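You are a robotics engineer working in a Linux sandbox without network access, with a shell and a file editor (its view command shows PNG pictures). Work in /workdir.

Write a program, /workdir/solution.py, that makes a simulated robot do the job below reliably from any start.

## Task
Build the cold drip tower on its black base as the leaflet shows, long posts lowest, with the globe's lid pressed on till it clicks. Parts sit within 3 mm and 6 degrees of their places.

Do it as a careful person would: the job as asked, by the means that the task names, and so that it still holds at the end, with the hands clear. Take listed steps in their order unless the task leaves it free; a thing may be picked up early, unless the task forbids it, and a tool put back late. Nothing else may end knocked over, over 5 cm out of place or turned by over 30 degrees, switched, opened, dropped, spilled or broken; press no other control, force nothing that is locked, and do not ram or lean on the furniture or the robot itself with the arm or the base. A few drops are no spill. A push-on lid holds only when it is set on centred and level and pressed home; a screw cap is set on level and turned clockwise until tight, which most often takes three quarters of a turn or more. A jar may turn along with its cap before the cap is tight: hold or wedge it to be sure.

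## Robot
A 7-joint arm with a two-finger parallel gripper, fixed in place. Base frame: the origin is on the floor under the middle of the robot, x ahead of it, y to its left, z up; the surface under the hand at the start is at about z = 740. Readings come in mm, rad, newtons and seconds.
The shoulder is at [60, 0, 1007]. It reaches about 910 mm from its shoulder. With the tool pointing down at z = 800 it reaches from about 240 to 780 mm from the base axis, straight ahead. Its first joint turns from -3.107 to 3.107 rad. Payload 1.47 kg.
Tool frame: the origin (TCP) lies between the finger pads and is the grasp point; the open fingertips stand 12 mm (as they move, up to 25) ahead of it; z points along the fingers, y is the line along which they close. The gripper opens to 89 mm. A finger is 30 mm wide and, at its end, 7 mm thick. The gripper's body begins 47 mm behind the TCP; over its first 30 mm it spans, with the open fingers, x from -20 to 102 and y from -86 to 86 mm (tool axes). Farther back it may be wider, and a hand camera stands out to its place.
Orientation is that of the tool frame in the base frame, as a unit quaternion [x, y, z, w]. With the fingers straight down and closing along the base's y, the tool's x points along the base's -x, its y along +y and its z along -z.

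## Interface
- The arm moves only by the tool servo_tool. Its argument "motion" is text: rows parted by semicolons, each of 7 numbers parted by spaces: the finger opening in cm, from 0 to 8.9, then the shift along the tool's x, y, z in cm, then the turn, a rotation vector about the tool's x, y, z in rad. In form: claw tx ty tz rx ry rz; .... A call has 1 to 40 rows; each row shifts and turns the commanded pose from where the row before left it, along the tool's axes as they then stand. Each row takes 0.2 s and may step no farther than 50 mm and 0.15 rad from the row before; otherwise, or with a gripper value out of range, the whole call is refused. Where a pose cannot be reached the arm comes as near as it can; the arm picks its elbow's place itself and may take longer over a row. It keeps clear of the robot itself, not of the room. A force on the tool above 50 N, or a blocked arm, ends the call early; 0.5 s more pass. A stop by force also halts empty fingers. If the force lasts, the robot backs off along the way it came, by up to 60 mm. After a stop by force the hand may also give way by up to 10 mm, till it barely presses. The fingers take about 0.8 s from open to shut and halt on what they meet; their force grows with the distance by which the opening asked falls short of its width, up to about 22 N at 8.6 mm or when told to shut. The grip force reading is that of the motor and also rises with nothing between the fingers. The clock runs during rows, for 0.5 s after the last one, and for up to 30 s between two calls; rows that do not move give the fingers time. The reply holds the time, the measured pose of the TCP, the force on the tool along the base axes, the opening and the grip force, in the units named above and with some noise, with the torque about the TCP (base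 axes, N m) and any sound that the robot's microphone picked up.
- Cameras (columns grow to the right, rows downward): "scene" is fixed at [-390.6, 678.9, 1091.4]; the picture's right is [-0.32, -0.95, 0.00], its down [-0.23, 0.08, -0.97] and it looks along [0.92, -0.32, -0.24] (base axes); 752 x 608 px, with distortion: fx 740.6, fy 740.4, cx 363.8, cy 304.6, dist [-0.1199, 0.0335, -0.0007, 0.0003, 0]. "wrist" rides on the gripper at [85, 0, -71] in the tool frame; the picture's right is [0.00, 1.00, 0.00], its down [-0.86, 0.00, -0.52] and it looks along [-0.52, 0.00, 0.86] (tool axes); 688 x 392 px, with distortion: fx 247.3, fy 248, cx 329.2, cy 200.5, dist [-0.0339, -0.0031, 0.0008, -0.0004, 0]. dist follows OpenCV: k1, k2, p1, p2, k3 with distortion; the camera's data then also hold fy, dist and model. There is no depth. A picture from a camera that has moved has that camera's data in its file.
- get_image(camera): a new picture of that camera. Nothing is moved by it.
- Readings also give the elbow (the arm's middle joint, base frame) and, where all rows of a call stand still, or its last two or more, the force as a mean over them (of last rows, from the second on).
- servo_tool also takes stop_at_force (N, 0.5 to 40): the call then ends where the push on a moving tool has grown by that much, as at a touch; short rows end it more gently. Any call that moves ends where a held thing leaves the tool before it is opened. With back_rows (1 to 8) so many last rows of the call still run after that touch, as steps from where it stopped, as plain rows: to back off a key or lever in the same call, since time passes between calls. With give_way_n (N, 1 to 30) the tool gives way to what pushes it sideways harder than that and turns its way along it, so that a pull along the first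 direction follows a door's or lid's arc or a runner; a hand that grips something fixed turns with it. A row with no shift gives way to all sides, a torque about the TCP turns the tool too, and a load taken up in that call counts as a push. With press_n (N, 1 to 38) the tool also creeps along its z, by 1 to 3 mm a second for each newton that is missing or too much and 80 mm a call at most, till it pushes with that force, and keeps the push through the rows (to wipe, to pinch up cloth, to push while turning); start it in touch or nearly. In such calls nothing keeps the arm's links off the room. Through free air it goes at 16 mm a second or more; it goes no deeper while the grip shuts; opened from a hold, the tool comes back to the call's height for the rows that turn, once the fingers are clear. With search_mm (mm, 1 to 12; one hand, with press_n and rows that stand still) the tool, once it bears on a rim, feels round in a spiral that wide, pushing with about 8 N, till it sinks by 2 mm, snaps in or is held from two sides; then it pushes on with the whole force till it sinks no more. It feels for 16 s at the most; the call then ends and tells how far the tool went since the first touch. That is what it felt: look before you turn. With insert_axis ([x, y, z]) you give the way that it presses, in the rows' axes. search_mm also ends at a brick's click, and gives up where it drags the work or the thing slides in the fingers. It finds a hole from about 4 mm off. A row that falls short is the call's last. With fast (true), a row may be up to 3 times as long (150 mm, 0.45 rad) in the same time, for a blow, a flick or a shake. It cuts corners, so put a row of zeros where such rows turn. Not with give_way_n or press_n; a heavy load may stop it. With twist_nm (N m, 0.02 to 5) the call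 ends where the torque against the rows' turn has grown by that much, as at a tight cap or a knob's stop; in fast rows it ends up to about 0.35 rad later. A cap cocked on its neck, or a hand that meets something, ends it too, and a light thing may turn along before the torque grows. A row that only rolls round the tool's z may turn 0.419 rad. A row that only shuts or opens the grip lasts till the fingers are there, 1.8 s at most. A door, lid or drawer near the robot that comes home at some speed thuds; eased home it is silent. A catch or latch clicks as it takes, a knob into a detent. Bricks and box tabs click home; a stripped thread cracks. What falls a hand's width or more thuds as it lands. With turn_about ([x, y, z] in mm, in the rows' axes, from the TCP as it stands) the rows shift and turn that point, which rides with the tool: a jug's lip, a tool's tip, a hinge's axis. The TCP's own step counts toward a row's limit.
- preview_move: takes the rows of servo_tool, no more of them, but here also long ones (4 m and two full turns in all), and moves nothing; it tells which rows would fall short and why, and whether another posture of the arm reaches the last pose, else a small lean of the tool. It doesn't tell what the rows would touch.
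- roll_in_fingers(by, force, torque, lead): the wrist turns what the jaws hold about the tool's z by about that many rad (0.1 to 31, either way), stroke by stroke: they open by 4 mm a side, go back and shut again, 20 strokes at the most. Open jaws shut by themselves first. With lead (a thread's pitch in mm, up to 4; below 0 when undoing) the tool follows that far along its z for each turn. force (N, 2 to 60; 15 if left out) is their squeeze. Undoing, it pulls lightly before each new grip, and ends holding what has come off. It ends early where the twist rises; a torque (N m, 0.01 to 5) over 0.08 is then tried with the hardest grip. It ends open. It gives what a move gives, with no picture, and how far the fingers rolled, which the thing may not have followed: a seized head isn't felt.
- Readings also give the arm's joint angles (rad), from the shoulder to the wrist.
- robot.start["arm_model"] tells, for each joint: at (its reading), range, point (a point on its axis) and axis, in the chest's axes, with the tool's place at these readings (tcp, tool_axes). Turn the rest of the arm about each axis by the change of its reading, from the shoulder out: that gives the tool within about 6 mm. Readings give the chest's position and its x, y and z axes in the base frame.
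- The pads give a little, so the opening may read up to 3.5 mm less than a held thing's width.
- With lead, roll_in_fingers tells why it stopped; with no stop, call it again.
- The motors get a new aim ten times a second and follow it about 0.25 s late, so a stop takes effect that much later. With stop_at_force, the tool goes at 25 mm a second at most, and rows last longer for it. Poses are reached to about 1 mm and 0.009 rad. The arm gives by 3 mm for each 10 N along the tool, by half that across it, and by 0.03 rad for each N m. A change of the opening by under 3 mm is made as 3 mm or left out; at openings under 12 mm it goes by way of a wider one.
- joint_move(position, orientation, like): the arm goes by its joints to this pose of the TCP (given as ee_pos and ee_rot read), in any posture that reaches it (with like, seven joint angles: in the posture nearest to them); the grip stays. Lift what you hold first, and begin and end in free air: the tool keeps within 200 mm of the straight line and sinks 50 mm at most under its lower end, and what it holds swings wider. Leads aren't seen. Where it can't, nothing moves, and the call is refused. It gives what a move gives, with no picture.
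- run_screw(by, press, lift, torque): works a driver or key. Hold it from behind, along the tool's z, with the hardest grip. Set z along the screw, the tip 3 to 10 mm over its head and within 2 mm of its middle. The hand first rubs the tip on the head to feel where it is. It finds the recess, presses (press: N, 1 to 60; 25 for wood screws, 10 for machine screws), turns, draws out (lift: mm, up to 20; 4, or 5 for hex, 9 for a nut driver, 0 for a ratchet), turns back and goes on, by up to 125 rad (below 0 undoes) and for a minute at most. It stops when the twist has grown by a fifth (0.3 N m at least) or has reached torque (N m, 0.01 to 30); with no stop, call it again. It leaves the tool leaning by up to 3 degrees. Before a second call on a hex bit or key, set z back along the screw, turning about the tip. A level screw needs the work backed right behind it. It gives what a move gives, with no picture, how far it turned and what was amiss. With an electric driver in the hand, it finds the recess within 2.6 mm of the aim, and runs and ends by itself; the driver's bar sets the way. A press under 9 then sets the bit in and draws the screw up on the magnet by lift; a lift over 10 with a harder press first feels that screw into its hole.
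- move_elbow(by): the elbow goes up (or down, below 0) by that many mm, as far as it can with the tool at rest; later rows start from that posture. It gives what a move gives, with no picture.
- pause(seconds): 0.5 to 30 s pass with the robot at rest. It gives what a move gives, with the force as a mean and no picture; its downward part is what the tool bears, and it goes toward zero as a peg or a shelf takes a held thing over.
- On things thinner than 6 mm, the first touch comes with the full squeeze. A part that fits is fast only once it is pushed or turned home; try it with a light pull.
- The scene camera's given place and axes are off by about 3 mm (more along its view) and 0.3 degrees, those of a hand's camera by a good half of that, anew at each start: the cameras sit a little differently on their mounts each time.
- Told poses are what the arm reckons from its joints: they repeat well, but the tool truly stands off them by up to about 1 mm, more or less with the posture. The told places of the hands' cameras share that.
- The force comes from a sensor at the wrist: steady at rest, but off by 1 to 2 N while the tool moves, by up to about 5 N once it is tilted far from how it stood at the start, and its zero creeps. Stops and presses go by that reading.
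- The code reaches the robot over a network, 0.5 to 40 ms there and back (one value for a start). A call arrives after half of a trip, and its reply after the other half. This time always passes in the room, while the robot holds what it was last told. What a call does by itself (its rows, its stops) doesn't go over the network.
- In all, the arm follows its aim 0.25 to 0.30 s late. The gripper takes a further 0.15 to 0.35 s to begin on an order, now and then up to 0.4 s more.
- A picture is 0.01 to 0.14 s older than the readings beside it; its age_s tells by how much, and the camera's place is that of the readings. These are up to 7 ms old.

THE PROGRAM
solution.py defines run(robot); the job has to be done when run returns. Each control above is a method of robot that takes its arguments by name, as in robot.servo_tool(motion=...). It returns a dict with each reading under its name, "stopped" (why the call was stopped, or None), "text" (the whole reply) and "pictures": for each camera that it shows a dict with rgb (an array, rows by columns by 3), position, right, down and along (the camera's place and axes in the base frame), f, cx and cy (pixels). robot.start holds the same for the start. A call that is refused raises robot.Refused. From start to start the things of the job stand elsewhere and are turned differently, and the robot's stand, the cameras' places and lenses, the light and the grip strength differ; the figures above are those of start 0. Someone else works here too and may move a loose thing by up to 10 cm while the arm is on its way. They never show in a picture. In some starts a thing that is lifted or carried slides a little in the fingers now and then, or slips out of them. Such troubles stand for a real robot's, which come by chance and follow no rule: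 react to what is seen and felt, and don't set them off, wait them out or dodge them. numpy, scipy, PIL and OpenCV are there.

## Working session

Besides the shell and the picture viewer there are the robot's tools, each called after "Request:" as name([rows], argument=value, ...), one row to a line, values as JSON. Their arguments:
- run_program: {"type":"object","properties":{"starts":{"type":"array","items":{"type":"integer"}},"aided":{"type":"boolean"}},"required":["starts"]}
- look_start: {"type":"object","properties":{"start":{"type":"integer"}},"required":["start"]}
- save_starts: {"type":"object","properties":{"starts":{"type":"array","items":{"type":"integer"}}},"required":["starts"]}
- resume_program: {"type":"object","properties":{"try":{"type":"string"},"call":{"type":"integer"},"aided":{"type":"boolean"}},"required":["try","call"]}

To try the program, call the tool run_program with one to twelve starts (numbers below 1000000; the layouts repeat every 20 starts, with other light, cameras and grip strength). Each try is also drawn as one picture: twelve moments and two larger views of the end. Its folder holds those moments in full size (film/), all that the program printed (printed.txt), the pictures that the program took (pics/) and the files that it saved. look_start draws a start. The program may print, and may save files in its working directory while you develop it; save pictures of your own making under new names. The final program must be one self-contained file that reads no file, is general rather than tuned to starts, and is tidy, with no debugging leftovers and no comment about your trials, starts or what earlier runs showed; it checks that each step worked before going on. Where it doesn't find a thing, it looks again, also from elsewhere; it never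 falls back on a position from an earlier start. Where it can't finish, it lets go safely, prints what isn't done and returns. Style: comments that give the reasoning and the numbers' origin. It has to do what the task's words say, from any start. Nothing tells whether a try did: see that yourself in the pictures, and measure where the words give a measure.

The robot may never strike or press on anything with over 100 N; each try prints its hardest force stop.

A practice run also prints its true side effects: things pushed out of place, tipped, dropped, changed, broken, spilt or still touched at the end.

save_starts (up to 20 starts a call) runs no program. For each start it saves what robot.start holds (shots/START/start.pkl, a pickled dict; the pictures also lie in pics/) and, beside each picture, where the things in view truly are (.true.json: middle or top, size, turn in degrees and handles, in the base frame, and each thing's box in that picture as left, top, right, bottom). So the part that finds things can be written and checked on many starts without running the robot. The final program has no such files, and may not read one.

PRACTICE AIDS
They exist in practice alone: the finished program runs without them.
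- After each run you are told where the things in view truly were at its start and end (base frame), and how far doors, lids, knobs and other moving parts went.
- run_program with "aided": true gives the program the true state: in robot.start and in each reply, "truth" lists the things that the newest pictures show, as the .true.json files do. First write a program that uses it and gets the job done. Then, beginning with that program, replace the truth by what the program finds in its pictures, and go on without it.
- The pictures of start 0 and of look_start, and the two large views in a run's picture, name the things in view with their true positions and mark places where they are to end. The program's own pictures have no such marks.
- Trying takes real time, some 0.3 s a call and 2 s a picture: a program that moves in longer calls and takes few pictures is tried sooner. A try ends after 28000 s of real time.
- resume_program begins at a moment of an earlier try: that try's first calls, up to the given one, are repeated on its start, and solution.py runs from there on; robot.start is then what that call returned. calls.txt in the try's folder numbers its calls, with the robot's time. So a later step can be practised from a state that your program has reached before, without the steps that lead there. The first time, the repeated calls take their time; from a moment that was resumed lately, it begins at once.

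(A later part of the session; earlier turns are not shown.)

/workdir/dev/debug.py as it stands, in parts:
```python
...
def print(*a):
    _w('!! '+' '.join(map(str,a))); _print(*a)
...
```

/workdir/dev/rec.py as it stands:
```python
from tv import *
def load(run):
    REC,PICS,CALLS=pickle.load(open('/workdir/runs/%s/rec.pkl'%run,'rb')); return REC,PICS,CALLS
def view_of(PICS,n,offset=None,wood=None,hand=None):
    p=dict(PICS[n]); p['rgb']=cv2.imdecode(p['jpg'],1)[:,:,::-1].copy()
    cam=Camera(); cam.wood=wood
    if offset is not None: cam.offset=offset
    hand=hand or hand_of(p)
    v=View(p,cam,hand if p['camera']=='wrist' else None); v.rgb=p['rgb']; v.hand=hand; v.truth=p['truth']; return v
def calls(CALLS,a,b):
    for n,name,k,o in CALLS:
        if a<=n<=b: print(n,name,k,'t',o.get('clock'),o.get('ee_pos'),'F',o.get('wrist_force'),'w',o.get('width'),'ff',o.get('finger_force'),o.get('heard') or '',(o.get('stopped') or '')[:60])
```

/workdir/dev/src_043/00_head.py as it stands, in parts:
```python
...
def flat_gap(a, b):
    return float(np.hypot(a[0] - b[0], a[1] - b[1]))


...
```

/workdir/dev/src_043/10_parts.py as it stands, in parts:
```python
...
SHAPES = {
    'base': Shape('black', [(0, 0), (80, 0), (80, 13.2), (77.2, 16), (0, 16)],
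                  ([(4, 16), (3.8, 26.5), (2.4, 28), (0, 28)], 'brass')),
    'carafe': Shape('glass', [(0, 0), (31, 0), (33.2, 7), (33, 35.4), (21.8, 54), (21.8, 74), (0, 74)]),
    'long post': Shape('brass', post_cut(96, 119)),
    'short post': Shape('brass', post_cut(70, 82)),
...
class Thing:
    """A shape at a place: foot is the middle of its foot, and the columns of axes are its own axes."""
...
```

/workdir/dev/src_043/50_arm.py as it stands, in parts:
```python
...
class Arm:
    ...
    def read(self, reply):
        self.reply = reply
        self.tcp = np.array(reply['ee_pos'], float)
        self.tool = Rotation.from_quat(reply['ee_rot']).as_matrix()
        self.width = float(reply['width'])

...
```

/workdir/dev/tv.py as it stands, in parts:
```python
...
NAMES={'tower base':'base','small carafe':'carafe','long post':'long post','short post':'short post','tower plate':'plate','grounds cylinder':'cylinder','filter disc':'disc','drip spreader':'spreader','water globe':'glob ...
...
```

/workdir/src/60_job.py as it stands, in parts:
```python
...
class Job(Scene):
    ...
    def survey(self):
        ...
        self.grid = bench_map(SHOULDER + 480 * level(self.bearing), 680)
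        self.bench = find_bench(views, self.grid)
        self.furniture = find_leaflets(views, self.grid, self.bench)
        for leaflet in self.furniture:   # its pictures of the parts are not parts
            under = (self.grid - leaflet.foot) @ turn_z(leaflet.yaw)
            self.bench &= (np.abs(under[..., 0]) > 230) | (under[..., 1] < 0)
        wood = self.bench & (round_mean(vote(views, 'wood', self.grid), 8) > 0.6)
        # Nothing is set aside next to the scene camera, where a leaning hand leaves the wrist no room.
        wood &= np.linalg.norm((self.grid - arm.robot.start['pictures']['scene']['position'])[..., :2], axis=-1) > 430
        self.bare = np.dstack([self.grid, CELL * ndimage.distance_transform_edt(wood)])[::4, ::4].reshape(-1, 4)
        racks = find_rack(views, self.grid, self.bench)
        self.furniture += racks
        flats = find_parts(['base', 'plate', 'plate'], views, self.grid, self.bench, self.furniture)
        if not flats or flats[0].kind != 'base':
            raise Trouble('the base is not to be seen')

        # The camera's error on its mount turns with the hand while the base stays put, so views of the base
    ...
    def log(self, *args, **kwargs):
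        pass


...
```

View /workdir/dev/t.png

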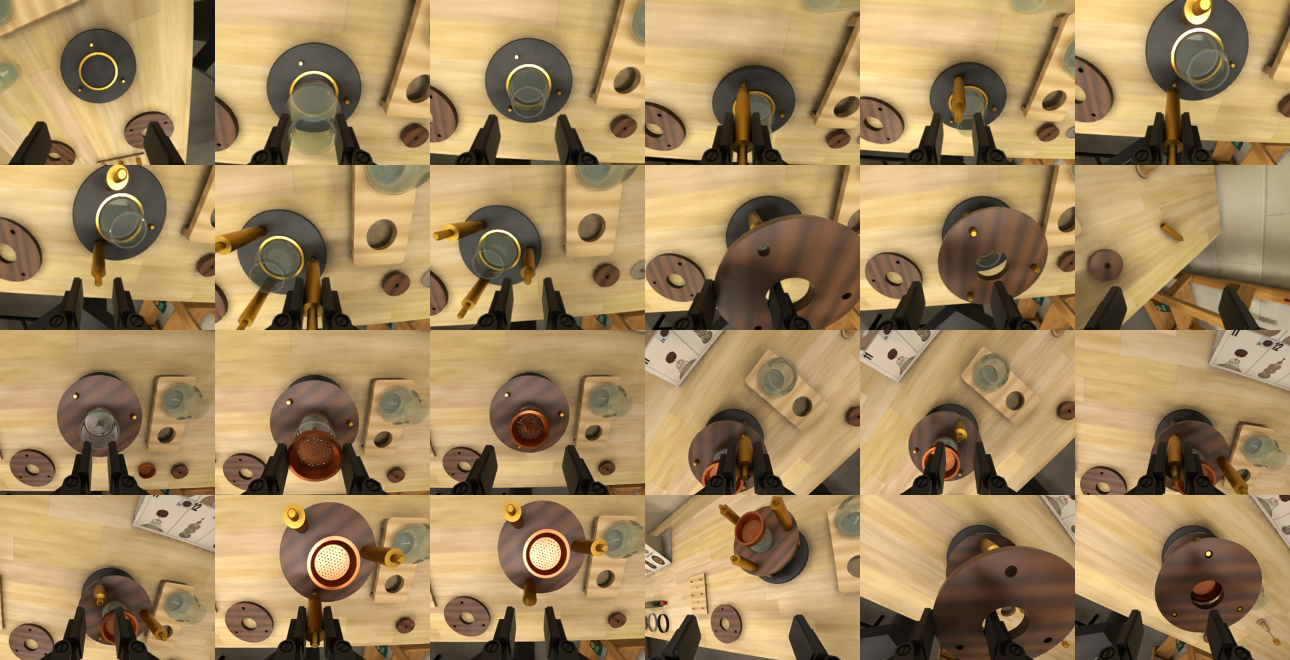

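Request:
run_program(starts=[512,513,514,515,516,517,518,519,520,521,522,523])

```text
start 512: the program ran to its end; ended at 598 s after 327 calls; force stops 0; side effects: none; picture: runs/045_start512/film.png
truly, at the start (base frame, mm): tower base middle [420.0, 305.0, 754.0], turned 158.0 degrees; small carafe middle [535.0, 162.0, 777.0], turned -55.0 degrees; long post middle [149.0, 581.0, 809.0], turned -45.0 degrees; long post middle [192.0, 623.0, 809.0], turned -45.0 degrees; long post middle [234.0, 665.0, 809.0], turned -45.0 degrees; tower plate middle [300.0, 479.0, 746.0], turned 142.0 degrees; short post middle [192.0, 538.0, 791.0], turned -45.0 degrees; short post middle [234.0, 581.0, 791.0], turned -45.0 degrees; short post middle [276.0, 623.0, 791.0], turned -45.0 degrees; tower plate middle [511.0, 580.0, 746.0], turned -64.0 degrees; grounds cylinder middle [806.0, 20.0, 777.0], turned -77.0 degrees; filter disc middle [652.0, -10.0, 757.0], turned -146.0 degrees; drip spreader middle [625.0, 87.0, 748.0], turned -37.0 degrees; water globe middle [629.0, 82.0, 790.0], turned -141.0 degrees; drip valve rod middle [746.0, 103.0, 794.0], turned -45.0 degrees; globe lid middle [562.0, 19.0, 749.0], turned 138.0 degrees
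truly, at the end (base frame, mm): tower base middle [420.0, 305.0, 754.0], turned 158.0 degrees; small carafe middle [421.0, 306.0, 793.0], turned -37.0 degrees; long post middle [475.0, 313.0, 815.0], turned -86.0 degrees; long post middle [386.0, 348.0, 815.0], turned -87.0 degrees; long post middle [401.0, 254.0, 815.0], turned -107.0 degrees; tower plate middle [421.0, 306.0, 940.0], turned 159.0 degrees; short post middle [475.0, 313.0, 905.0], turned -97.0 degrees; short post middle [386.0, 349.0, 905.0], turned -6.0 degrees; short post middle [401.0, 254.0, 905.0], turned -67.0 degrees; tower plate middle [421.0, 305.0, 858.0], turned -82.0 degrees; grounds cylinder middle [420.0, 306.0, 873.0], turned -38.0 degrees; filter disc middle [421.0, 306.0, 884.0], turned -118.0 degrees; drip spreader middle [421.0, 306.0, 912.0], turned -9.0 degrees; water globe middle [421.0, 306.0, 973.0], turned -86.0 degrees; drip valve rod middle [421.0, 306.0, 1000.0], turned -16.0 degrees; globe lid middle [421.0, 306.0, 1023.0], turned 175.0 degrees
The tower is built.

start 513: the program ran to its end; ended at 920 s after 496 calls; force stops 0; side effects: none; picture: runs/045_start513/film.png
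truly, at the start (base frame, mm): tower base middle [490.0, 271.0, 754.0], turned -45.0 degrees; small carafe middle [569.0, 51.0, 777.0], turned 15.0 degrees; long post middle [184.0, 475.0, 809.0], turned -45.0 degrees; long post middle [227.0, 517.0, 809.0], turned -45.0 degrees; long post middle [269.0, 559.0, 809.0], turned -45.0 degrees; tower plate middle [279.0, 209.0, 746.0], turned 49.0 degrees; short post middle [227.0, 432.0, 791.0], turned -45.0 degrees; short post middle [269.0, 475.0, 791.0], turned -45.0 degrees; short post middle [312.0, 517.0, 791.0], turned -45.0 degrees; tower plate middle [511.0, 605.0, 746.0], turned 20.0 degrees; grounds cylinder middle [796.0, 144.0, 768.0], turned 49.0 degrees; filter disc middle [612.0, -40.0, 757.0], turned 14.0 degrees; drip spreader middle [700.0, 16.0, 748.0], turned 174.0 degrees; water globe middle [353.0, 119.0, 788.0], turned -75.0 degrees; drip valve rod middle [782.0, -3.0, 794.0], turned -45.0 degrees; globe lid middle [655.0, 255.0, 749.0], turned -24.0 degrees
truly, at the end (base frame, mm): tower base middle [490.0, 271.0, 754.0], turned -45.0 degrees; small carafe middle [490.0, 272.0, 793.0], turned 40.0 degrees; long post middle [529.0, 310.0, 815.0], turned -90.0 degrees; long post middle [436.0, 286.0, 815.0], turned -91.0 degrees; long post middle [503.0, 218.0, 815.0], turned -90.0 degrees; tower plate middle [490.0, 271.0, 940.0], turned 74.0 degrees; short post middle [529.0, 310.0, 905.0], turned -80.0 degrees; short post middle [436.0, 287.0, 905.0], turned -110.0 degrees; short post middle [504.0, 218.0, 905.0], turned -21.0 degrees; tower plate middle [489.0, 271.0, 858.0], turned -46.0 degrees; grounds cylinder middle [490.0, 271.0, 873.0], turned 12.0 degrees; filter disc middle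 [491.0, 272.0, 884.0], turned 41.0 degrees; drip spreader middle [490.0, 272.0, 912.0], turned -169.0 degrees; water globe middle [490.0, 271.0, 973.0], turned -61.0 degrees; drip valve rod middle [507.0, 200.0, 804.0], turned -157.0 degrees; globe lid middle [490.0, 271.0, 1023.0], turned 59.0 degrees
Setback: the plate slipped out of the fingers while on the way
Setback: the rod slipped out of the fingers while on the way
Setback: no rod is to be seen
Setback: no rod is to be seen
Setback: no rod is to be seen
Setback: no rod is to be seen
Setback: no rod is to be seen
Setback: no rod is to be seen
Setback: no rod is to be seen
Setback: no rod is to be seen
Setback: no rod is to be seen
Setback: no rod is to be seen
Setback: no rod is to be seen
Not done. Not on the tower: rod.

start 514: the program ran to its end; ended at 524 s after 295 calls; force stops 0; side effects: none; picture: runs/045_start514/film.png
truly, at the start (base frame, mm): tower base middle [433.0, 285.0, 754.0], turned -40.0 degrees; small carafe middle [668.0, 174.0, 777.0], turned 52.0 degrees; long post middle [114.0, 545.0, 809.0], turned -45.0 degrees; long post middle [156.0, 588.0, 809.0], turned -45.0 degrees; long post middle [199.0, 630.0, 809.0], turned -45.0 degrees; tower plate middle [221.0, 389.0, 746.0], turned 34.0 degrees; short post middle [156.0, 503.0, 791.0], turned -45.0 degrees; short post middle [199.0, 545.0, 791.0], turned -45.0 degrees; short post middle [241.0, 588.0, 791.0], turned -45.0 degrees; tower plate middle [460.0, 514.0, 746.0], turned -46.0 degrees; grounds cylinder middle [812.0, 182.0, 777.0], turned 152.0 degrees; filter disc middle [393.0, 72.0, 757.0], turned -45.0 degrees; drip spreader middle [593.0, -8.0, 748.0], turned -162.0 degrees; water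 globe middle [616.0, 255.0, 801.0], turned -45.0 degrees; drip valve rod middle [711.0, 67.0, 794.0], turned -45.0 degrees; globe lid middle [510.0, 96.0, 749.0], turned -154.0 degrees
truly, at the end (base frame, mm): tower base middle [433.0, 285.0, 754.0], turned -40.0 degrees; small carafe middle [432.0, 285.0, 793.0], turned 92.0 degrees; long post middle [468.0, 327.0, 816.0], turned -85.0 degrees; long post middle [379.0, 295.0, 815.0], turned -55.0 degrees; long post middle [452.0, 233.0, 815.0], turned -95.0 degrees; tower plate middle [433.0, 285.0, 940.0], turned -40.0 degrees; short post middle [469.0, 327.0, 905.0], turned -85.0 degrees; short post middle [379.0, 295.0, 905.0], turned -115.0 degrees; short post middle [452.0, 232.0, 905.0], turned -25.0 degrees; tower plate middle [433.0, 285.0, 858.0], turned -40.0 degrees; grounds cylinder middle [433.0, 285.0, 873.0], turned 152.0 degrees; filter disc middle [434.0, 285.0, 884.0], turned -15.0 degrees; drip spreader middle [434.0, 284.0, 912.0], turned -102.0 degrees; water globe middle [433.0, 285.0, 973.0], turned -35.0 degrees; drip valve rod middle [433.0, 285.0, 1000.0], turned -16.0 degrees; globe lid middle [433.0, 285.0, 1023.0], turned -135.0 degrees
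The tower is built.

start 515: the program ran to its end; ended at 518 s after 292 calls; force stops 0; side effects: none; picture: runs/045_start515/film.png
truly, at the start (base frame, mm): tower base middle [469.0, 47.0, 754.0], turned -5.0 degrees; small carafe middle [511.0, -223.0, 777.0], turned -35.0 degrees; long post middle [416.0, 455.0, 809.0], turned -90.0 degrees; long post middle [476.0, 455.0, 809.0], turned -90.0 degrees; long post middle [536.0, 455.0, 809.0], turned -90.0 degrees; tower plate middle [435.0, 265.0, 746.0], turned 98.0 degrees; short post middle [416.0, 395.0, 791.0], turned -90.0 degrees; short post middle [476.0, 395.0, 791.0], turned -90.0 degrees; short post middle [536.0, 395.0, 791.0], turned -90.0 degrees; tower plate middle [641.0, 254.0, 746.0], turned 98.0 degrees; grounds cylinder middle [311.0, 51.0, 777.0], turned -79.0 degrees; filter disc middle [352.0, -101.0, 757.0], turned 143.0 degrees; drip spreader middle [624.0, -319.0, 748.0], turned 85.0 degrees; water globe middle [633.0, -19.0, 788.0], turned -29.0 degrees; drip valve rod middle [500.0, -305.0, 794.0], turned -90.0 degrees; globe lid middle [659.0, -188.0, 749.0], turned -170.0 degrees
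truly, at the end (base frame, mm): tower base middle [469.0, 47.0, 754.0], turned -5.0 degrees; small carafe middle [469.0, 48.0, 793.0], turned 1.0 degrees; long post middle [474.0, 103.0, 815.0], turned -125.0 degrees; long post middle [419.0, 24.0, 815.0], turned -115.0 degrees; long post middle [515.0, 16.0, 816.0], turned -125.0 degrees; tower plate middle [470.0, 48.0, 940.0], turned 115.0 degrees; short post middle [474.0, 103.0, 905.0], turned -75.0 degrees; short post middle [419.0, 25.0, 905.0], turned -125.0 degrees; short post middle [515.0, 16.0, 905.0], turned -145.0 degrees; tower plate middle [470.0, 47.0, 858.0], turned 115.0 degrees; grounds cylinder middle [470.0, 48.0, 873.0], turned -114.0 degrees; filter disc middle [470.0, 48.0, 884.0], turned 168.0 degrees; drip spreader middle [469.0, 47.0, 912.0], turned 121.0 degrees; water globe middle [469.0, 48.0, 973.0], turned -24.0 degrees; drip valve rod middle [469.0, 48.0, 1001.0], turned -54.0 degrees; globe lid middle [470.0, 48.0, 1024.0], turned -145.0 degrees
The tower is built.

start 516: the program ran to its end; ended at 526 s after 293 calls; force stops 0; side effects: none; picture: runs/045_start516/film.png
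truly, at the start (base frame, mm): tower base middle [480.0, 209.0, 754.0], turned -75.0 degrees; small carafe middle [718.0, 139.0, 777.0], turned -139.0 degrees; long post middle [184.0, 545.0, 809.0], turned -45.0 degrees; long post middle [227.0, 588.0, 809.0], turned -45.0 degrees; long post middle [269.0, 630.0, 809.0], turned -45.0 degrees; tower plate middle [269.0, 328.0, 746.0], turned 1.0 degrees; short post middle [227.0, 503.0, 791.0], turned -45.0 degrees; short post middle [269.0, 545.0, 791.0], turned -45.0 degrees; short post middle [312.0, 588.0, 791.0], turned -45.0 degrees; tower plate middle [458.0, 564.0, 746.0], turned -49.0 degrees; grounds cylinder middle [667.0, 74.0, 777.0], turned 44.0 degrees; filter disc middle [721.0, -57.0, 757.0], turned 144.0 degrees; drip spreader middle [574.0, 40.0, 748.0], turned 16.0 degrees; water globe middle [852.0, 4.0, 788.0], turned 65.0 degrees; drip valve rod middle [782.0, 67.0, 794.0], turned -45.0 degrees; globe lid middle [796.0, 203.0, 749.0], turned 104.0 degrees
truly, at the end (base frame, mm): tower base middle [480.0, 209.0, 754.0], turned -75.0 degrees; small carafe middle [480.0, 209.0, 793.0], turned -124.0 degrees; long post middle [533.0, 223.0, 815.0], turned -100.0 degrees; long post middle [440.0, 248.0, 815.0], turned -70.0 degrees; long post middle [466.0, 155.0, 815.0], turned -110.0 degrees; tower plate middle [480.0, 209.0, 940.0], turned -75.0 degrees; short post middle [533.0, 223.0, 905.0], turned -90.0 degrees; short post middle [441.0, 247.0, 905.0], turned -140.0 degrees; short post middle [466.0, 155.0, 905.0], turned -60.0 degrees; tower plate middle [480.0, 208.0, 858.0], turned -75.0 degrees; grounds cylinder middle [480.0, 209.0, 873.0], turned 59.0 degrees; filter disc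 middle [481.0, 209.0, 884.0], turned 169.0 degrees; drip spreader middle [480.0, 209.0, 912.0], turned 41.0 degrees; water globe middle [480.0, 209.0, 973.0], turned 80.0 degrees; drip valve rod middle [479.0, 210.0, 1000.0], turned -31.0 degrees; globe lid middle [480.0, 210.0, 1023.0], turned 90.0 degrees
The tower is built.

start 517: the program ran to its end; ended at 1628 s after 790 calls; force stops 0; side effects: none; picture: runs/045_start517/film.png
truly, at the start (base frame, mm): tower base middle [538.0, 377.0, 754.0], turned -122.0 degrees; small carafe middle [833.0, 30.0, 777.0], turned 52.0 degrees; long post middle [184.0, 545.0, 809.0], turned -45.0 degrees; long post middle [227.0, 588.0, 809.0], turned -45.0 degrees; long post middle [269.0, 630.0, 809.0], turned -45.0 degrees; tower plate middle [310.0, 326.0, 746.0], turned -32.0 degrees; short post middle [227.0, 503.0, 791.0], turned -45.0 degrees; short post middle [269.0, 545.0, 791.0], turned -45.0 degrees; short post middle [312.0, 588.0, 791.0], turned -45.0 degrees; tower plate middle [453.0, 576.0, 746.0], turned -35.0 degrees; grounds cylinder middle [424.0, 219.0, 777.0], turned -9.0 degrees; filter disc middle [634.0, -41.0, 757.0], turned 65.0 degrees; drip spreader middle [719.0, 180.0, 748.0], turned 8.0 degrees; water globe middle [771.0, 327.0, 778.0], turned 147.0 degrees; drip valve rod middle [782.0, 67.0, 794.0], turned -45.0 degrees; globe lid middle [542.0, 124.0, 749.0], turned 131.0 degrees
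truly, at the end (base frame, mm): tower base middle [538.0, 377.0, 754.0], turned -122.0 degrees; small carafe middle [537.0, 378.0, 793.0], turned 130.0 degrees; long post middle [540.0, 433.0, 816.0], turned -77.0 degrees; long post middle [584.0, 348.0, 815.0], turned -174.0 degrees; long post middle [489.0, 352.0, 816.0], turned -67.0 degrees; tower plate middle [538.0, 378.0, 940.0], turned -2.0 degrees; short post middle [489.0, 352.0, 905.0], turned -77.0 degrees; short post middle [585.0, 348.0, 905.0], turned -127.0 degrees; short post middle [539.0, 434.0, 905.0], turned -26.0 degrees; tower plate middle [538.0, 378.0, 858.0], turned -122.0 degrees; grounds cylinder middle [538.0, 378.0, 873.0], turned 145.0 degrees; filter disc middle [538.0, 379.0, 884.0], turned 103.0 degrees; drip spreader middle [538.0, 378.0, 912.0], turned 84.0 degrees; water globe middle [538.0, 378.0, 973.0], turned 101.0 degrees; drip valve rod middle [538.0, 379.0, 1000.0], turned -20.0 degrees; globe lid middle [538.0, 378.0, 1023.0], turned 106.0 degrees
Setback: the long post slipped out of the fingers while on the way
Setback: there is no way to take the long post
Setback: there is no way to take the long post
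Setback: there is no way to take the long post
Setback: there is no way to take the long post
Setback: there is no way to take the long post
Setback: there is no way to take the long post
Setback: there is no way to take the long post
Setback: there is no way to take the long post
Setback: there is no way to take the long post
Setback: there is no way to take the long post
Setback: there is no way to take the long post
Setback: the cylinder was not where it had been seen
Setback: the cylinder did not go into its place
Setback: the globe slipped out of the fingers while on the way
The tower is built.

start 518: the program ran to its end; ended at 649 s after 347 calls; force stops 0; side effects: none; picture: runs/045_start518/film.png
truly, at the start (base frame, mm): tower base middle [608.0, 215.0, 754.0], turned 80.0 degrees; small carafe middle [760.0, -18.0, 777.0], turned 138.0 degrees; long post middle [255.0, 404.0, 809.0], turned -45.0 degrees; long post middle [298.0, 446.0, 809.0], turned -45.0 degrees; long post middle [340.0, 489.0, 809.0], turned -45.0 degrees; tower plate middle [423.0, 321.0, 746.0], turned -131.0 degrees; short post middle [298.0, 361.0, 791.0], turned -45.0 degrees; short post middle [340.0, 404.0, 791.0], turned -45.0 degrees; short post middle [382.0, 446.0, 791.0], turned -45.0 degrees; tower plate middle [565.0, 503.0, 746.0], turned 36.0 degrees; grounds cylinder middle [907.0, -163.0, 777.0], turned 30.0 degrees; filter disc middle [703.0, -136.0, 757.0], turned 105.0 degrees; drip spreader middle [651.0, -206.0, 748.0], turned -170.0 degrees; water globe middle [757.0, 114.0, 801.0], turned -45.0 degrees; drip valve rod middle [852.0, -74.0, 794.0], turned -45.0 degrees; globe lid middle [481.0, 112.0, 749.0], turned -172.0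 degrees
truly, at the end (base frame, mm): tower base middle [608.0, 215.0, 754.0], turned 80.0 degrees; small carafe middle [609.0, 216.0, 793.0], turned 148.0 degrees; long post middle [644.0, 258.0, 815.0], turned -85.0 degrees; long post middle [553.0, 225.0, 815.0], turned -85.0 degrees; long post middle [627.0, 163.0, 815.0], turned -85.0 degrees; tower plate middle [608.0, 215.0, 940.0], turned -160.0 degrees; short post middle [627.0, 163.0, 905.0], turned -155.0 degrees; short post middle [644.0, 258.0, 905.0], turned -75.0 degrees; short post middle [553.0, 225.0, 905.0], turned -85.0 degrees; tower plate middle [608.0, 215.0, 858.0], turned -40.0 degrees; grounds cylinder middle [609.0, 215.0, 873.0], turned 89.0 degrees; filter disc middle [609.0, 216.0, 884.0], turned 125.0 degrees; drip spreader middle [609.0, 216.0, 912.0], turned -139.0 degrees; water globe middle [609.0, 216.0, 973.0], turned -64.0 degrees; drip valve rod middle [609.0, 216.0, 1001.0], turned -15.0 degrees; globe lid middle [609.0, 216.0, 1024.0], turned 128.0 degrees
Setback: the short post was not where it had been seen
The tower is built.

start 519: the program ran to its end; ended at 617 s after 350 calls; force stops 0; side effects: none; picture: runs/045_start519/film.png
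truly, at the start (base frame, mm): tower base middle [440.0, 119.0, 754.0], turned -53.0 degrees; small carafe middle [612.0, -33.0, 777.0], turned -59.0 degrees; long post middle [184.0, 475.0, 809.0], turned -45.0 degrees; long post middle [227.0, 517.0, 809.0], turned -45.0 degrees; long post middle [269.0, 559.0, 809.0], turned -45.0 degrees; tower plate middle [302.0, 282.0, 746.0], turned -116.0 degrees; short post middle [227.0, 432.0, 791.0], turned -45.0 degrees; short post middle [269.0, 475.0, 791.0], turned -45.0 degrees; short post middle [312.0, 517.0, 791.0], turned -45.0 degrees; tower plate middle [498.0, 483.0, 746.0], turned 131.0 degrees; grounds cylinder middle [666.0, 61.0, 777.0], turned 25.0 degrees; filter disc middle [564.0, 43.0, 757.0], turned 160.0 degrees; drip spreader middle [506.0, 269.0, 748.0], turned -124.0 degrees; water globe middle [840.0, -44.0, 788.0], turned 63.0 degrees; drip valve rod middle [782.0, -3.0, 794.0], turned -45.0 degrees; globe lid middle [608.0, 317.0, 749.0], turned -107.0 degrees
truly, at the end (base frame, mm): tower base middle [440.0, 119.0, 754.0], turned -53.0 degrees; small carafe middle [440.0, 119.0, 793.0], turned -41.0 degrees; long post middle [484.0, 152.0, 815.0], turned -108.0 degrees; long post middle [389.0, 140.0, 815.0], turned -98.0 degrees; long post middle [447.0, 64.0, 815.0], turned -108.0 degrees; tower plate middle [441.0, 119.0, 940.0], turned -173.0 degrees; short post middle [485.0, 152.0, 905.0], turned -97.0 degrees; short post middle [389.0, 140.0, 905.0], turned -126.0 degrees; short post middle [447.0, 63.0, 905.0], turned -38.0 degrees; tower plate middle [440.0, 119.0, 858.0], turned 67.0 degrees; grounds cylinder middle [441.0, 119.0, 873.0], turned 32.0 degrees; filter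 disc middle [442.0, 119.0, 884.0], turned 168.0 degrees; drip spreader middle [441.0, 118.0, 912.0], turned -137.0 degrees; water globe middle [440.0, 119.0, 973.0], turned 80.0 degrees; drip valve rod middle [441.0, 118.0, 1000.0], turned -28.0 degrees; globe lid middle [440.0, 119.0, 1023.0], turned -117.0 degrees
Setback: the short post slid 14 mm in the fingers
Setback: the lid was not where it had been seen
The tower is built.

start 520: the program ran to its end; ended at 655 s after 362 calls; force stops 0; side effects: tower short0 on the floor; picture: runs/045_start520/film.png
truly, at the start (base frame, mm): tower base middle [493.0, 339.0, 754.0], turned 66.0 degrees; small carafe middle [784.0, 105.0, 777.0], turned -47.0 degrees; long post middle [114.0, 545.0, 809.0], turned -45.0 degrees; long post middle [156.0, 588.0, 809.0], turned -45.0 degrees; long post middle [199.0, 630.0, 809.0], turned -45.0 degrees; tower plate middle [223.0, 389.0, 746.0], turned 11.0 degrees; short post middle [156.0, 503.0, 791.0], turned -45.0 degrees; short post middle [199.0, 545.0, 791.0], turned -45.0 degrees; short post middle [241.0, 588.0, 791.0], turned -45.0 degrees; tower plate middle [381.0, 544.0, 746.0], turned -108.0 degrees; grounds cylinder middle [314.0, 227.0, 777.0], turned -146.0 degrees; filter disc middle [678.0, 7.0, 757.0], turned 58.0 degrees; drip spreader middle [716.0, 277.0, 748.0], turned -22.0 degrees; water globe middle [672.0, 167.0, 788.0], turned -107.0 degrees; drip valve rod middle [711.0, 67.0, 794.0], turned -45.0 degrees; globe lid middle [572.0, 18.0, 749.0], turned 157.0 degrees
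truly, at the end (base frame, mm): tower base middle [493.0, 339.0, 754.0], turned 66.0 degrees; small carafe middle [494.0, 339.0, 793.0], turned 9.0 degrees; long post middle [538.0, 371.0, 815.0], turned -90.0 degrees; long post middle [443.0, 361.0, 816.0], turned -79.0 degrees; long post middle [499.0, 283.0, 815.0], turned -110.0 degrees; tower plate middle [223.0, 389.0, 746.0], turned 11.0 degrees; short post middle [-258.0, 238.0, 9.0], turned 122.0 degrees; short post middle [539.0, 371.0, 905.0], turned -90.0 degrees; short post middle [442.0, 362.0, 905.0], turned -119.0 degrees; tower plate middle [493.0, 338.0, 858.0], turned -174.0 degrees; grounds cylinder middle [493.0, 338.0, 873.0], turned -150.0 degrees; filter disc middle [493.0, 339.0, 885.0], turned 83.0 degrees; drip spreader middle [493.0, 338.0, 912.0], turned -6.0 degrees; water globe middle [672.0, 167.0, 788.0], turned -107.0 degrees; drip valve rod middle [711.0, 67.0, 794.0], turned -45.0 degrees; globe lid middle [572.0, 18.0, 749.0], turned 157.0 degrees
Setback: the short post slipped out of the fingers while lifting it
Setback: no short post is to be seen
Setback: no short post is to be seen
Setback: no short post is to be seen
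Setback: no short post is to be seen
Setback: no short post is to be seen
Setback: no short post is to be seen
Setback: no short post is to be seen
Setback: no short post is to be seen
Setback: no short post is to be seen
Setback: no short post is to be seen
Setback: no short post is to be seen
Setback: no short post is to be seen
Not done. Not on the tower: short post, plate, globe, lid, rod. The lid has not clicked.

start 521: the program ran to its end; ended at 785 s after 437 calls; force stops 0; side effects: none; picture: runs/045_start521/film.png
truly, at the start (base frame, mm): tower base middle [381.0, 323.0, 754.0], turned -21.0 degrees; small carafe middle [645.0, 200.0, 777.0], turned 82.0 degrees; long post middle [78.0, 581.0, 809.0], turned -45.0 degrees; long post middle [121.0, 623.0, 809.0], turned -45.0 degrees; long post middle [163.0, 665.0, 809.0], turned -45.0 degrees; tower plate middle [168.0, 421.0, 746.0], turned 44.0 degrees; short post middle [121.0, 538.0, 791.0], turned -45.0 degrees; short post middle [163.0, 581.0, 791.0], turned -45.0 degrees; short post middle [206.0, 623.0, 791.0], turned -45.0 degrees; tower plate middle [383.0, 657.0, 746.0], turned -25.0 degrees; grounds cylinder middle [555.0, 411.0, 777.0], turned 48.0 degrees; filter disc middle [539.0, 55.0, 757.0], turned 60.0 degrees; drip spreader middle [732.0, 128.0, 748.0], turned -49.0 degrees; water globe middle [580.0, 291.0, 801.0], turned -45.0 degrees; drip valve rod middle [675.0, 103.0, 794.0], turned -45.0 degrees; globe lid middle [478.0, 116.0, 749.0], turned 21.0 degrees
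truly, at the end (base frame, mm): tower base middle [381.0, 323.0, 754.0], turned -21.0 degrees; small carafe middle [381.0, 324.0, 793.0], turned 111.0 degrees; long post middle [401.0, 375.0, 816.0], turned -86.0 degrees; long post middle [327.0, 315.0, 815.0], turned -76.0 degrees; long post middle [416.0, 281.0, 816.0], turned -86.0 degrees; tower plate middle [382.0, 324.0, 940.0], turned -21.0 degrees; short post middle [417.0, 281.0, 905.0], turned -16.0 degrees; short post middle [401.0, 376.0, 905.0], turned -76.0 degrees; short post middle [327.0, 315.0, 905.0], turned -96.0 degrees; tower plate middle [381.0, 324.0, 858.0], turned -140.0 degrees; grounds cylinder middle [381.0, 324.0, 873.0], turned 57.0 degrees; filter disc middle [381.0, 325.0, 885.0], turned 130.0 degrees; drip spreader middle [381.0, 324.0, 912.0], turned 10.0 degrees; water globe middle [382.0, 324.0, 973.0], turned -25.0 degrees; drip valve rod middle [519.0, 228.0, 788.0], turned -31.0 degrees; globe lid middle [382.0, 324.0, 1023.0], turned 49.0 degrees
Setback: the rod slipped out of the fingers while on the way
Setback: no rod is to be seen
Setback: no rod is to be seen
Setback: no rod is to be seen
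Setback: no rod is to be seen
Setback: no rod is to be seen
Setback: no rod is to be seen
Setback: no rod is to be seen
Setback: no rod is to be seen
Setback: no rod is to be seen
Setback: no rod is to be seen
Setback: no rod is to be seen
Not done. Not on the tower: rod.

start 522: the program ran to its end; ended at 532 s after 288 calls; force stops 0; side effects: none; picture: runs/045_start522/film.png
truly, at the start (base frame, mm): tower base middle [492.0, 409.0, 754.0], turned -57.0 degrees; small carafe middle [805.0, 229.0, 777.0], turned -110.0 degrees; long post middle [149.0, 581.0, 809.0], turned -45.0 degrees; long post middle [192.0, 623.0, 809.0], turned -45.0 degrees; long post middle [234.0, 665.0, 809.0], turned -45.0 degrees; tower plate middle [268.0, 332.0, 746.0], turned 150.0 degrees; short post middle [192.0, 538.0, 791.0], turned -45.0 degrees; short post middle [234.0, 581.0, 791.0], turned -45.0 degrees; short post middle [276.0, 623.0, 791.0], turned -45.0 degrees; tower plate middle [420.0, 625.0, 746.0], turned -39.0 degrees; grounds cylinder middle [572.0, 23.0, 777.0], turned 97.0 degrees; filter disc middle [395.0, 234.0, 757.0], turned -120.0 degrees; drip spreader middle [710.0, 37.0, 748.0], turned 88.0 degrees; water globe middle [658.0, 160.0, 788.0], turned 97.0 degrees; globe lid middle [496.0, 110.0, 749.0], turned -124.0 degrees
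truly, at the end (base frame, mm): tower base middle [492.0, 409.0, 754.0], turned -57.0 degrees; small carafe middle [491.0, 410.0, 793.0], turned -47.0 degrees; long post middle [538.0, 439.0, 815.0], turned -82.0 degrees; long post middle [442.0, 434.0, 815.0], turned -72.0 degrees; long post middle [494.0, 353.0, 815.0], turned -122.0 degrees; tower plate middle [492.0, 409.0, 940.0], turned -177.0 degrees; short post middle [494.0, 353.0, 905.0], turned -52.0 degrees; short post middle [538.0, 439.0, 905.0], turned -72.0 degrees; short post middle [442.0, 434.0, 905.0], turned -122.0 degrees; tower plate middle [491.0, 409.0, 858.0], turned -177.0 degrees; grounds cylinder middle [492.0, 410.0, 873.0], turned 150.0 degrees; filter disc middle [492.0, 411.0, 884.0], turned -108.0 degrees; drip spreader middle [491.0, 410.0, 912.0], turned 141.0 degrees; water globe middle [493.0, 409.0, 973.0], turned 130.0 degrees; drip valve rod middle [492.0, 408.0, 1000.0], turned -12.0 degrees; globe lid middle [493.0, 409.0, 1023.0], turned -151.0 degrees
The tower is built.

start 523: the program ran to its end; ended at 734 s after 395 calls; force stops 0; side effects: none; picture: runs/045_start523/film.png
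truly, at the start (base frame, mm): tower base middle [408.0, 207.0, 754.0], turned -170.0 degrees; small carafe middle [792.0, 85.0, 777.0], turned 23.0 degrees; long post middle [149.0, 510.0, 809.0], turned -45.0 degrees; long post middle [192.0, 552.0, 809.0], turned -45.0 degrees; long post middle [234.0, 595.0, 809.0], turned -45.0 degrees; tower plate middle [291.0, 398.0, 746.0], turned 32.0 degrees; short post middle [192.0, 467.0, 791.0], turned -45.0 degrees; short post middle [234.0, 510.0, 791.0], turned -45.0 degrees; short post middle [276.0, 552.0, 791.0], turned -45.0 degrees; tower plate middle [482.0, 471.0, 746.0], turned 54.0 degrees; grounds cylinder middle [557.0, 295.0, 777.0], turned -103.0 degrees; filter disc middle [500.0, 74.0, 757.0], turned -117.0 degrees; drip spreader middle [588.0, -53.0, 748.0], turned 85.0 degrees; water globe middle [655.0, 54.0, 778.0], turned -31.0 degrees; drip valve rod middle [746.0, 32.0, 794.0], turned -45.0 degrees; globe lid middle [768.0, -24.0, 749.0], turned -120.0 degrees
truly, at the end (base frame, mm): tower base middle [408.0, 207.0, 754.0], turned -170.0 degrees; small carafe middle [410.0, 207.0, 793.0], turned -9.0 degrees; long post middle [450.0, 243.0, 815.0], turned -95.0 degrees; long post middle [356.0, 226.0, 815.0], turned -105.0 degrees; long post middle [418.0, 153.0, 815.0], turned -95.0 degrees; tower plate middle [409.0, 207.0, 940.0], turned -50.0 degrees; short post middle [451.0, 243.0, 905.0], turned -85.0 degrees; short post middle [357.0, 227.0, 905.0], turned -115.0 degrees; short post middle [418.0, 153.0, 905.0], turned -39.0 degrees; tower plate middle [408.0, 207.0, 858.0], turned 70.0 degrees; grounds cylinder middle [408.0, 207.0, 873.0], turned -103.0 degrees; filter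 disc middle [409.0, 208.0, 884.0], turned -98.0 degrees; drip spreader middle [407.0, 207.0, 912.0], turned 124.0 degrees; water globe middle [408.0, 207.0, 973.0], turned -60.0 degrees; drip valve rod middle [409.0, 208.0, 1000.0], turned -9.0 degrees; globe lid middle [408.0, 207.0, 1023.0], turned -135.0 degrees
Setback: the carafe slipped out of the fingers while lifting it
Setback: the globe slipped out of the fingers while on the way
Setback: the globe did not go into its place
The tower is built.
```

```bash
cd /workdir && cat > dev/near.py <<'E'
# crops of a run's wrist pictures round a point: near.py RUN x y z first [count] [half-size mm]
import sys,json,glob,cv2,numpy as np
def crops(run,pt,first,count=6,half=110,far=520,size=300):
    out=[];names=[]
    for f in sorted(glob.glob(f'/workdir/runs/{run}/pics/*_wrist.json')):
        n=int(f.split('/')[-1].split('_')[0])
        if n<first: continue
        j=json.load(open(f)); d=np.array(pt)-j['position']
        x,y,z=[d@np.array(j[k]) for k in('right','down','along')]
        if z<40 or np.linalg.norm(d)>far: continue
        u,v=j['cx']+j['f']*x/z,j['cy']+j['f']*y/z
        if not(30<u<650 and 15<v<330): continue
        im=cv2.imread(f[:-4]+'png'); r=int(half*j['f']/z)
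        c=cv2.getRectSubPix(im,(2*r,2*r),(float(u),float(v))); c=cv2.resize(c,(size,size),interpolation=cv2.INTER_CUBIC)
        cv2.putText(c,str(n),(4,16),0,0.5,(0,0,255),1); out.append(c); names.append(n)
        if len(out)==count: break
    out+=[np.zeros((size,size,3),np.uint8)]*(count-len(out))
    return np.hstack(out)
E
python3 - <<'E'
import sys; sys.path.insert(0,'dev')
from near import *
import os
for r in ('045_start513','045_start521'):
    fs=sorted(os.listdir(f'runs/{r}/pics')); print(r,fs[-1],len(fs))
    print([l.strip() for l in open(f'runs/{r}/calls.txt')][-1])
a=crops('045_start513',(507,200,804),400,4,90)
b=crops('045_start521',(519,228,788),340,4,90)
cv2.imwrite('dev/t.png',np.vstack([a,b]))
E
```

```text
045_start513 546_wrist.png 334
496 919.7 s servo_tool
045_start521 485_wrist.png 294
437 784.8 s servo_tool
```

View /workdir/dev/t.png

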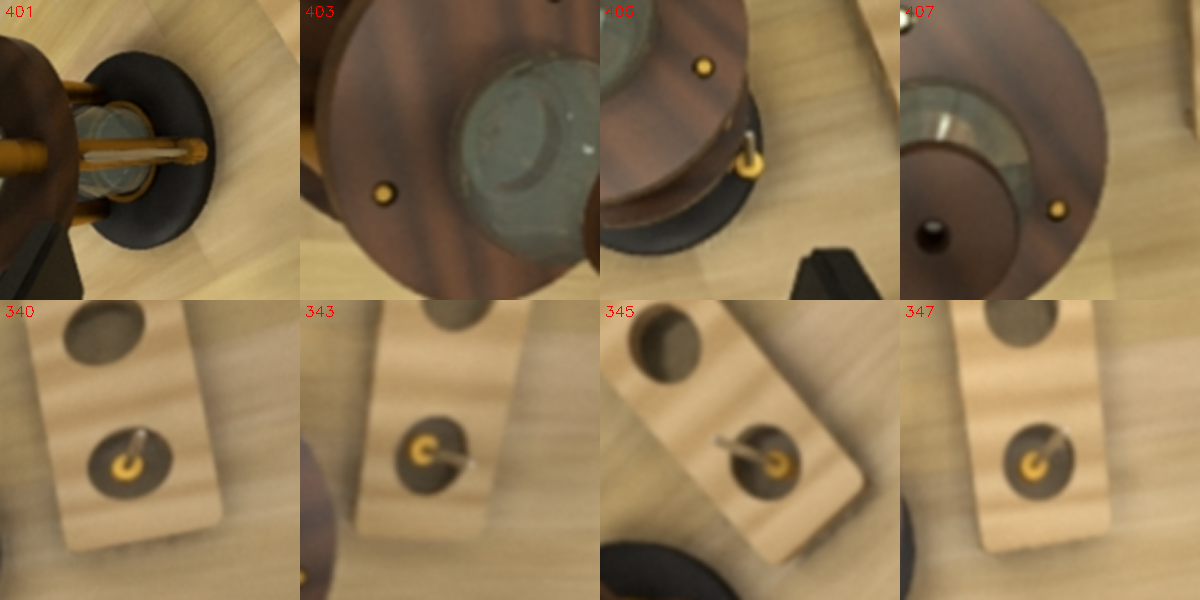

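```bash
cd /workdir/dev && cat > t73.py <<'E'
from rec import *
import glob,os,re,collections
rows=collections.defaultdict(list)
for run in sorted(glob.glob('/workdir/runs/0[1-4]*')):
    if not os.path.exists(run+'/rec.pkl'): continue
    run=run.split('/')[-1]; L=open('/workdir/runs/%s/log.txt'%run).read()
    kinds=re.findall(r'Setback: the (.*) slipped out',L)
    if not kinds: continue
    R,P,C=load(run)
    ends=[]; last=0
    for l in L.splitlines():
        t=l.split()
        if t and t[0].isdigit(): last=int(t[0])
        if 'slipped out' in l: ends.append(last)
    for kind,n in zip(kinds,ends):
        rs=[r for r in R if r['pic']<=n]
        if not rs: continue
        known=[Thing(*t) for t in rs[-1]['things'] if t[0] in SHAPES]
        ks=[k for k in sorted(P) if k>n][:7]
        if not ks or not P[ks[0]]['truth']: continue
        tr=[t for k in ks for t in (P[k]['truth']['things'] if isinstance(P[k]['truth'],dict) else P[k]['truth']) if NAMES.get(t['name'])==kind and not any(q.kind==kind and np.linalg.norm(q.middle-t['centre'])<8 for q in known)]
        base=[q for q in known if q.kind=='base'][0]
        t=tr[-1] if tr else None
        rows[kind].append('%s:%s'%(run[:3]+'_'+run[9:], 'unseen' if not t else 'z%d t%d d%d'%(t['centre'][2]-740,t['tilt'],flat_gap(t['centre'],base.foot))))
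for k in ('rod','long post','short post'): print(k,len(rows[k]),'; '.join(rows[k]))
print({k:len(v) for k,v in rows.items()})
E
timeout 500 python3 t73.py; cat dropper.py
```

```text
rod 19 014_3:z6 t85 d389; 020_232:z24 t89 d38; 021_242:z6 t85 d220; 021_249:z6 t86 d326; 023_260:z38 t107 d110; 023_261:z6 t85 d126; 023_274:z254 t7 d39; 023_275:z6 t85 d100; 023_279:z6 t86 d197; 024_281:z6 t85 d328; 024_281:z6 t86 d301; 040_1025:unseen; 040_311:unseen; 040_311:unseen; 043_412:z6 t85 d271; 043_413:z6 t85 d299; 043_418:z212 t85 d43; 043_420:z6 t85 d234; 043_427:z6 t85 d243
long post 21 017_44:z69 t0 d425; 020_220:z19 t90 d370; 020_221:z69 t0 d396; 020_223:z9 t90 d112; 021_240:z9 t90 d195; 021_241:z9 t90 d244; 021_242:z75 t0 d57; 021_242:z40 t90 d530; 021_248:z40 t75 d98; 023_262:z16 t101 d373; 023_263:z9 t90 d166; 023_274:z9 t90 d196; 023_276:z59 t0 d203; 023_278:z75 t0 d68; 024_286:z59 t0 d140; 024_288:z19 t90 d352; 024_297:z69 t0 d349; 024_298:z69 t0 d386; 024_299:z-731 t90 d187; 040_1055:z69 t0 d410; 043_412:z69 t0 d351
short post 26 014_2:z41 t0 d240; 017_26:z51 t0 d351; 020_224:z19 t90 d393; 021_242:z41 t0 d102; 021_242:z19 t90 d356; 021_243:z-731 t90 d540; 021_243:z9 t90 d303; 021_245:z14 t100 d339; 021_246:z41 t0 d217; 021_246:z165 t0 d55; 021_247:z41 t0 d157; 021_249:z9 t90 d147; 023_261:z41 t0 d121; 023_263:z21 t90 d210; 023_273:z9 t90 d392; 023_273:z9 t90 d283; 023_273:z51 t0 d303; 023_275:z21 t90 d183; 024_284:z9 t90 d480; 024_286:z41 t0 d234; 024_286:z51 t0 d351; 024_287:z9 t90 d186; 024_288:z51 t0 d347; 024_292:z41 t0 d104; 043_415:z41 t0 d141; 043_420:z41 t0 d111
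{'spreader': 9, 'short post': 26, 'rod': 19, 'carafe': 8, 'long post': 21, 'plate': 33, 'disc': 20, 'cylinder': 19, 'globe': 19, 'lid': 14}


# ======== practice harness: lets go of parts mid-carry to exercise the recovery
_P={'carafe':.08,'long post':.1,'short post':.18,'plate':.15,'cylinder':.08,'disc':.1,'spreader':.08,'globe':.08,'lid':.08,'rod':.35}
_rng=np.random.default_rng(); _done=set()
_travel=Job.travel
def _tr(job,tcp,tool,*a,**k):
    key=(len(job.tower),)
    if job.held and key not in _done:
        _done.add(key)
        if _rng.random()<_P[job.held.kind]:
            spy=job.arm.robot; real=spy.servo_tool
            def servo(motion,**o):
                rows=[r.split() for r in motion.split(';')]
                n=int(_rng.integers(0,max(len(rows)-5,1))); rows=rows[:n+5]
                for r in rows[n:]: r[0]='%.3f'%min(job.arm.width/10+0.8,8.9)
                del spy.servo_tool
                out=dict(real(motion='; '.join(' '.join(r) for r in rows),**o)); out['stopped']='the held thing left the tool (harness)'
                _w('DROP %s at row %d tcp %s'%(job.held.kind,n,out['ee_pos'])); return out
            spy.servo_tool=servo
    return _travel(job,tcp,tool,*a,**k)
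Job.travel=_tr
```

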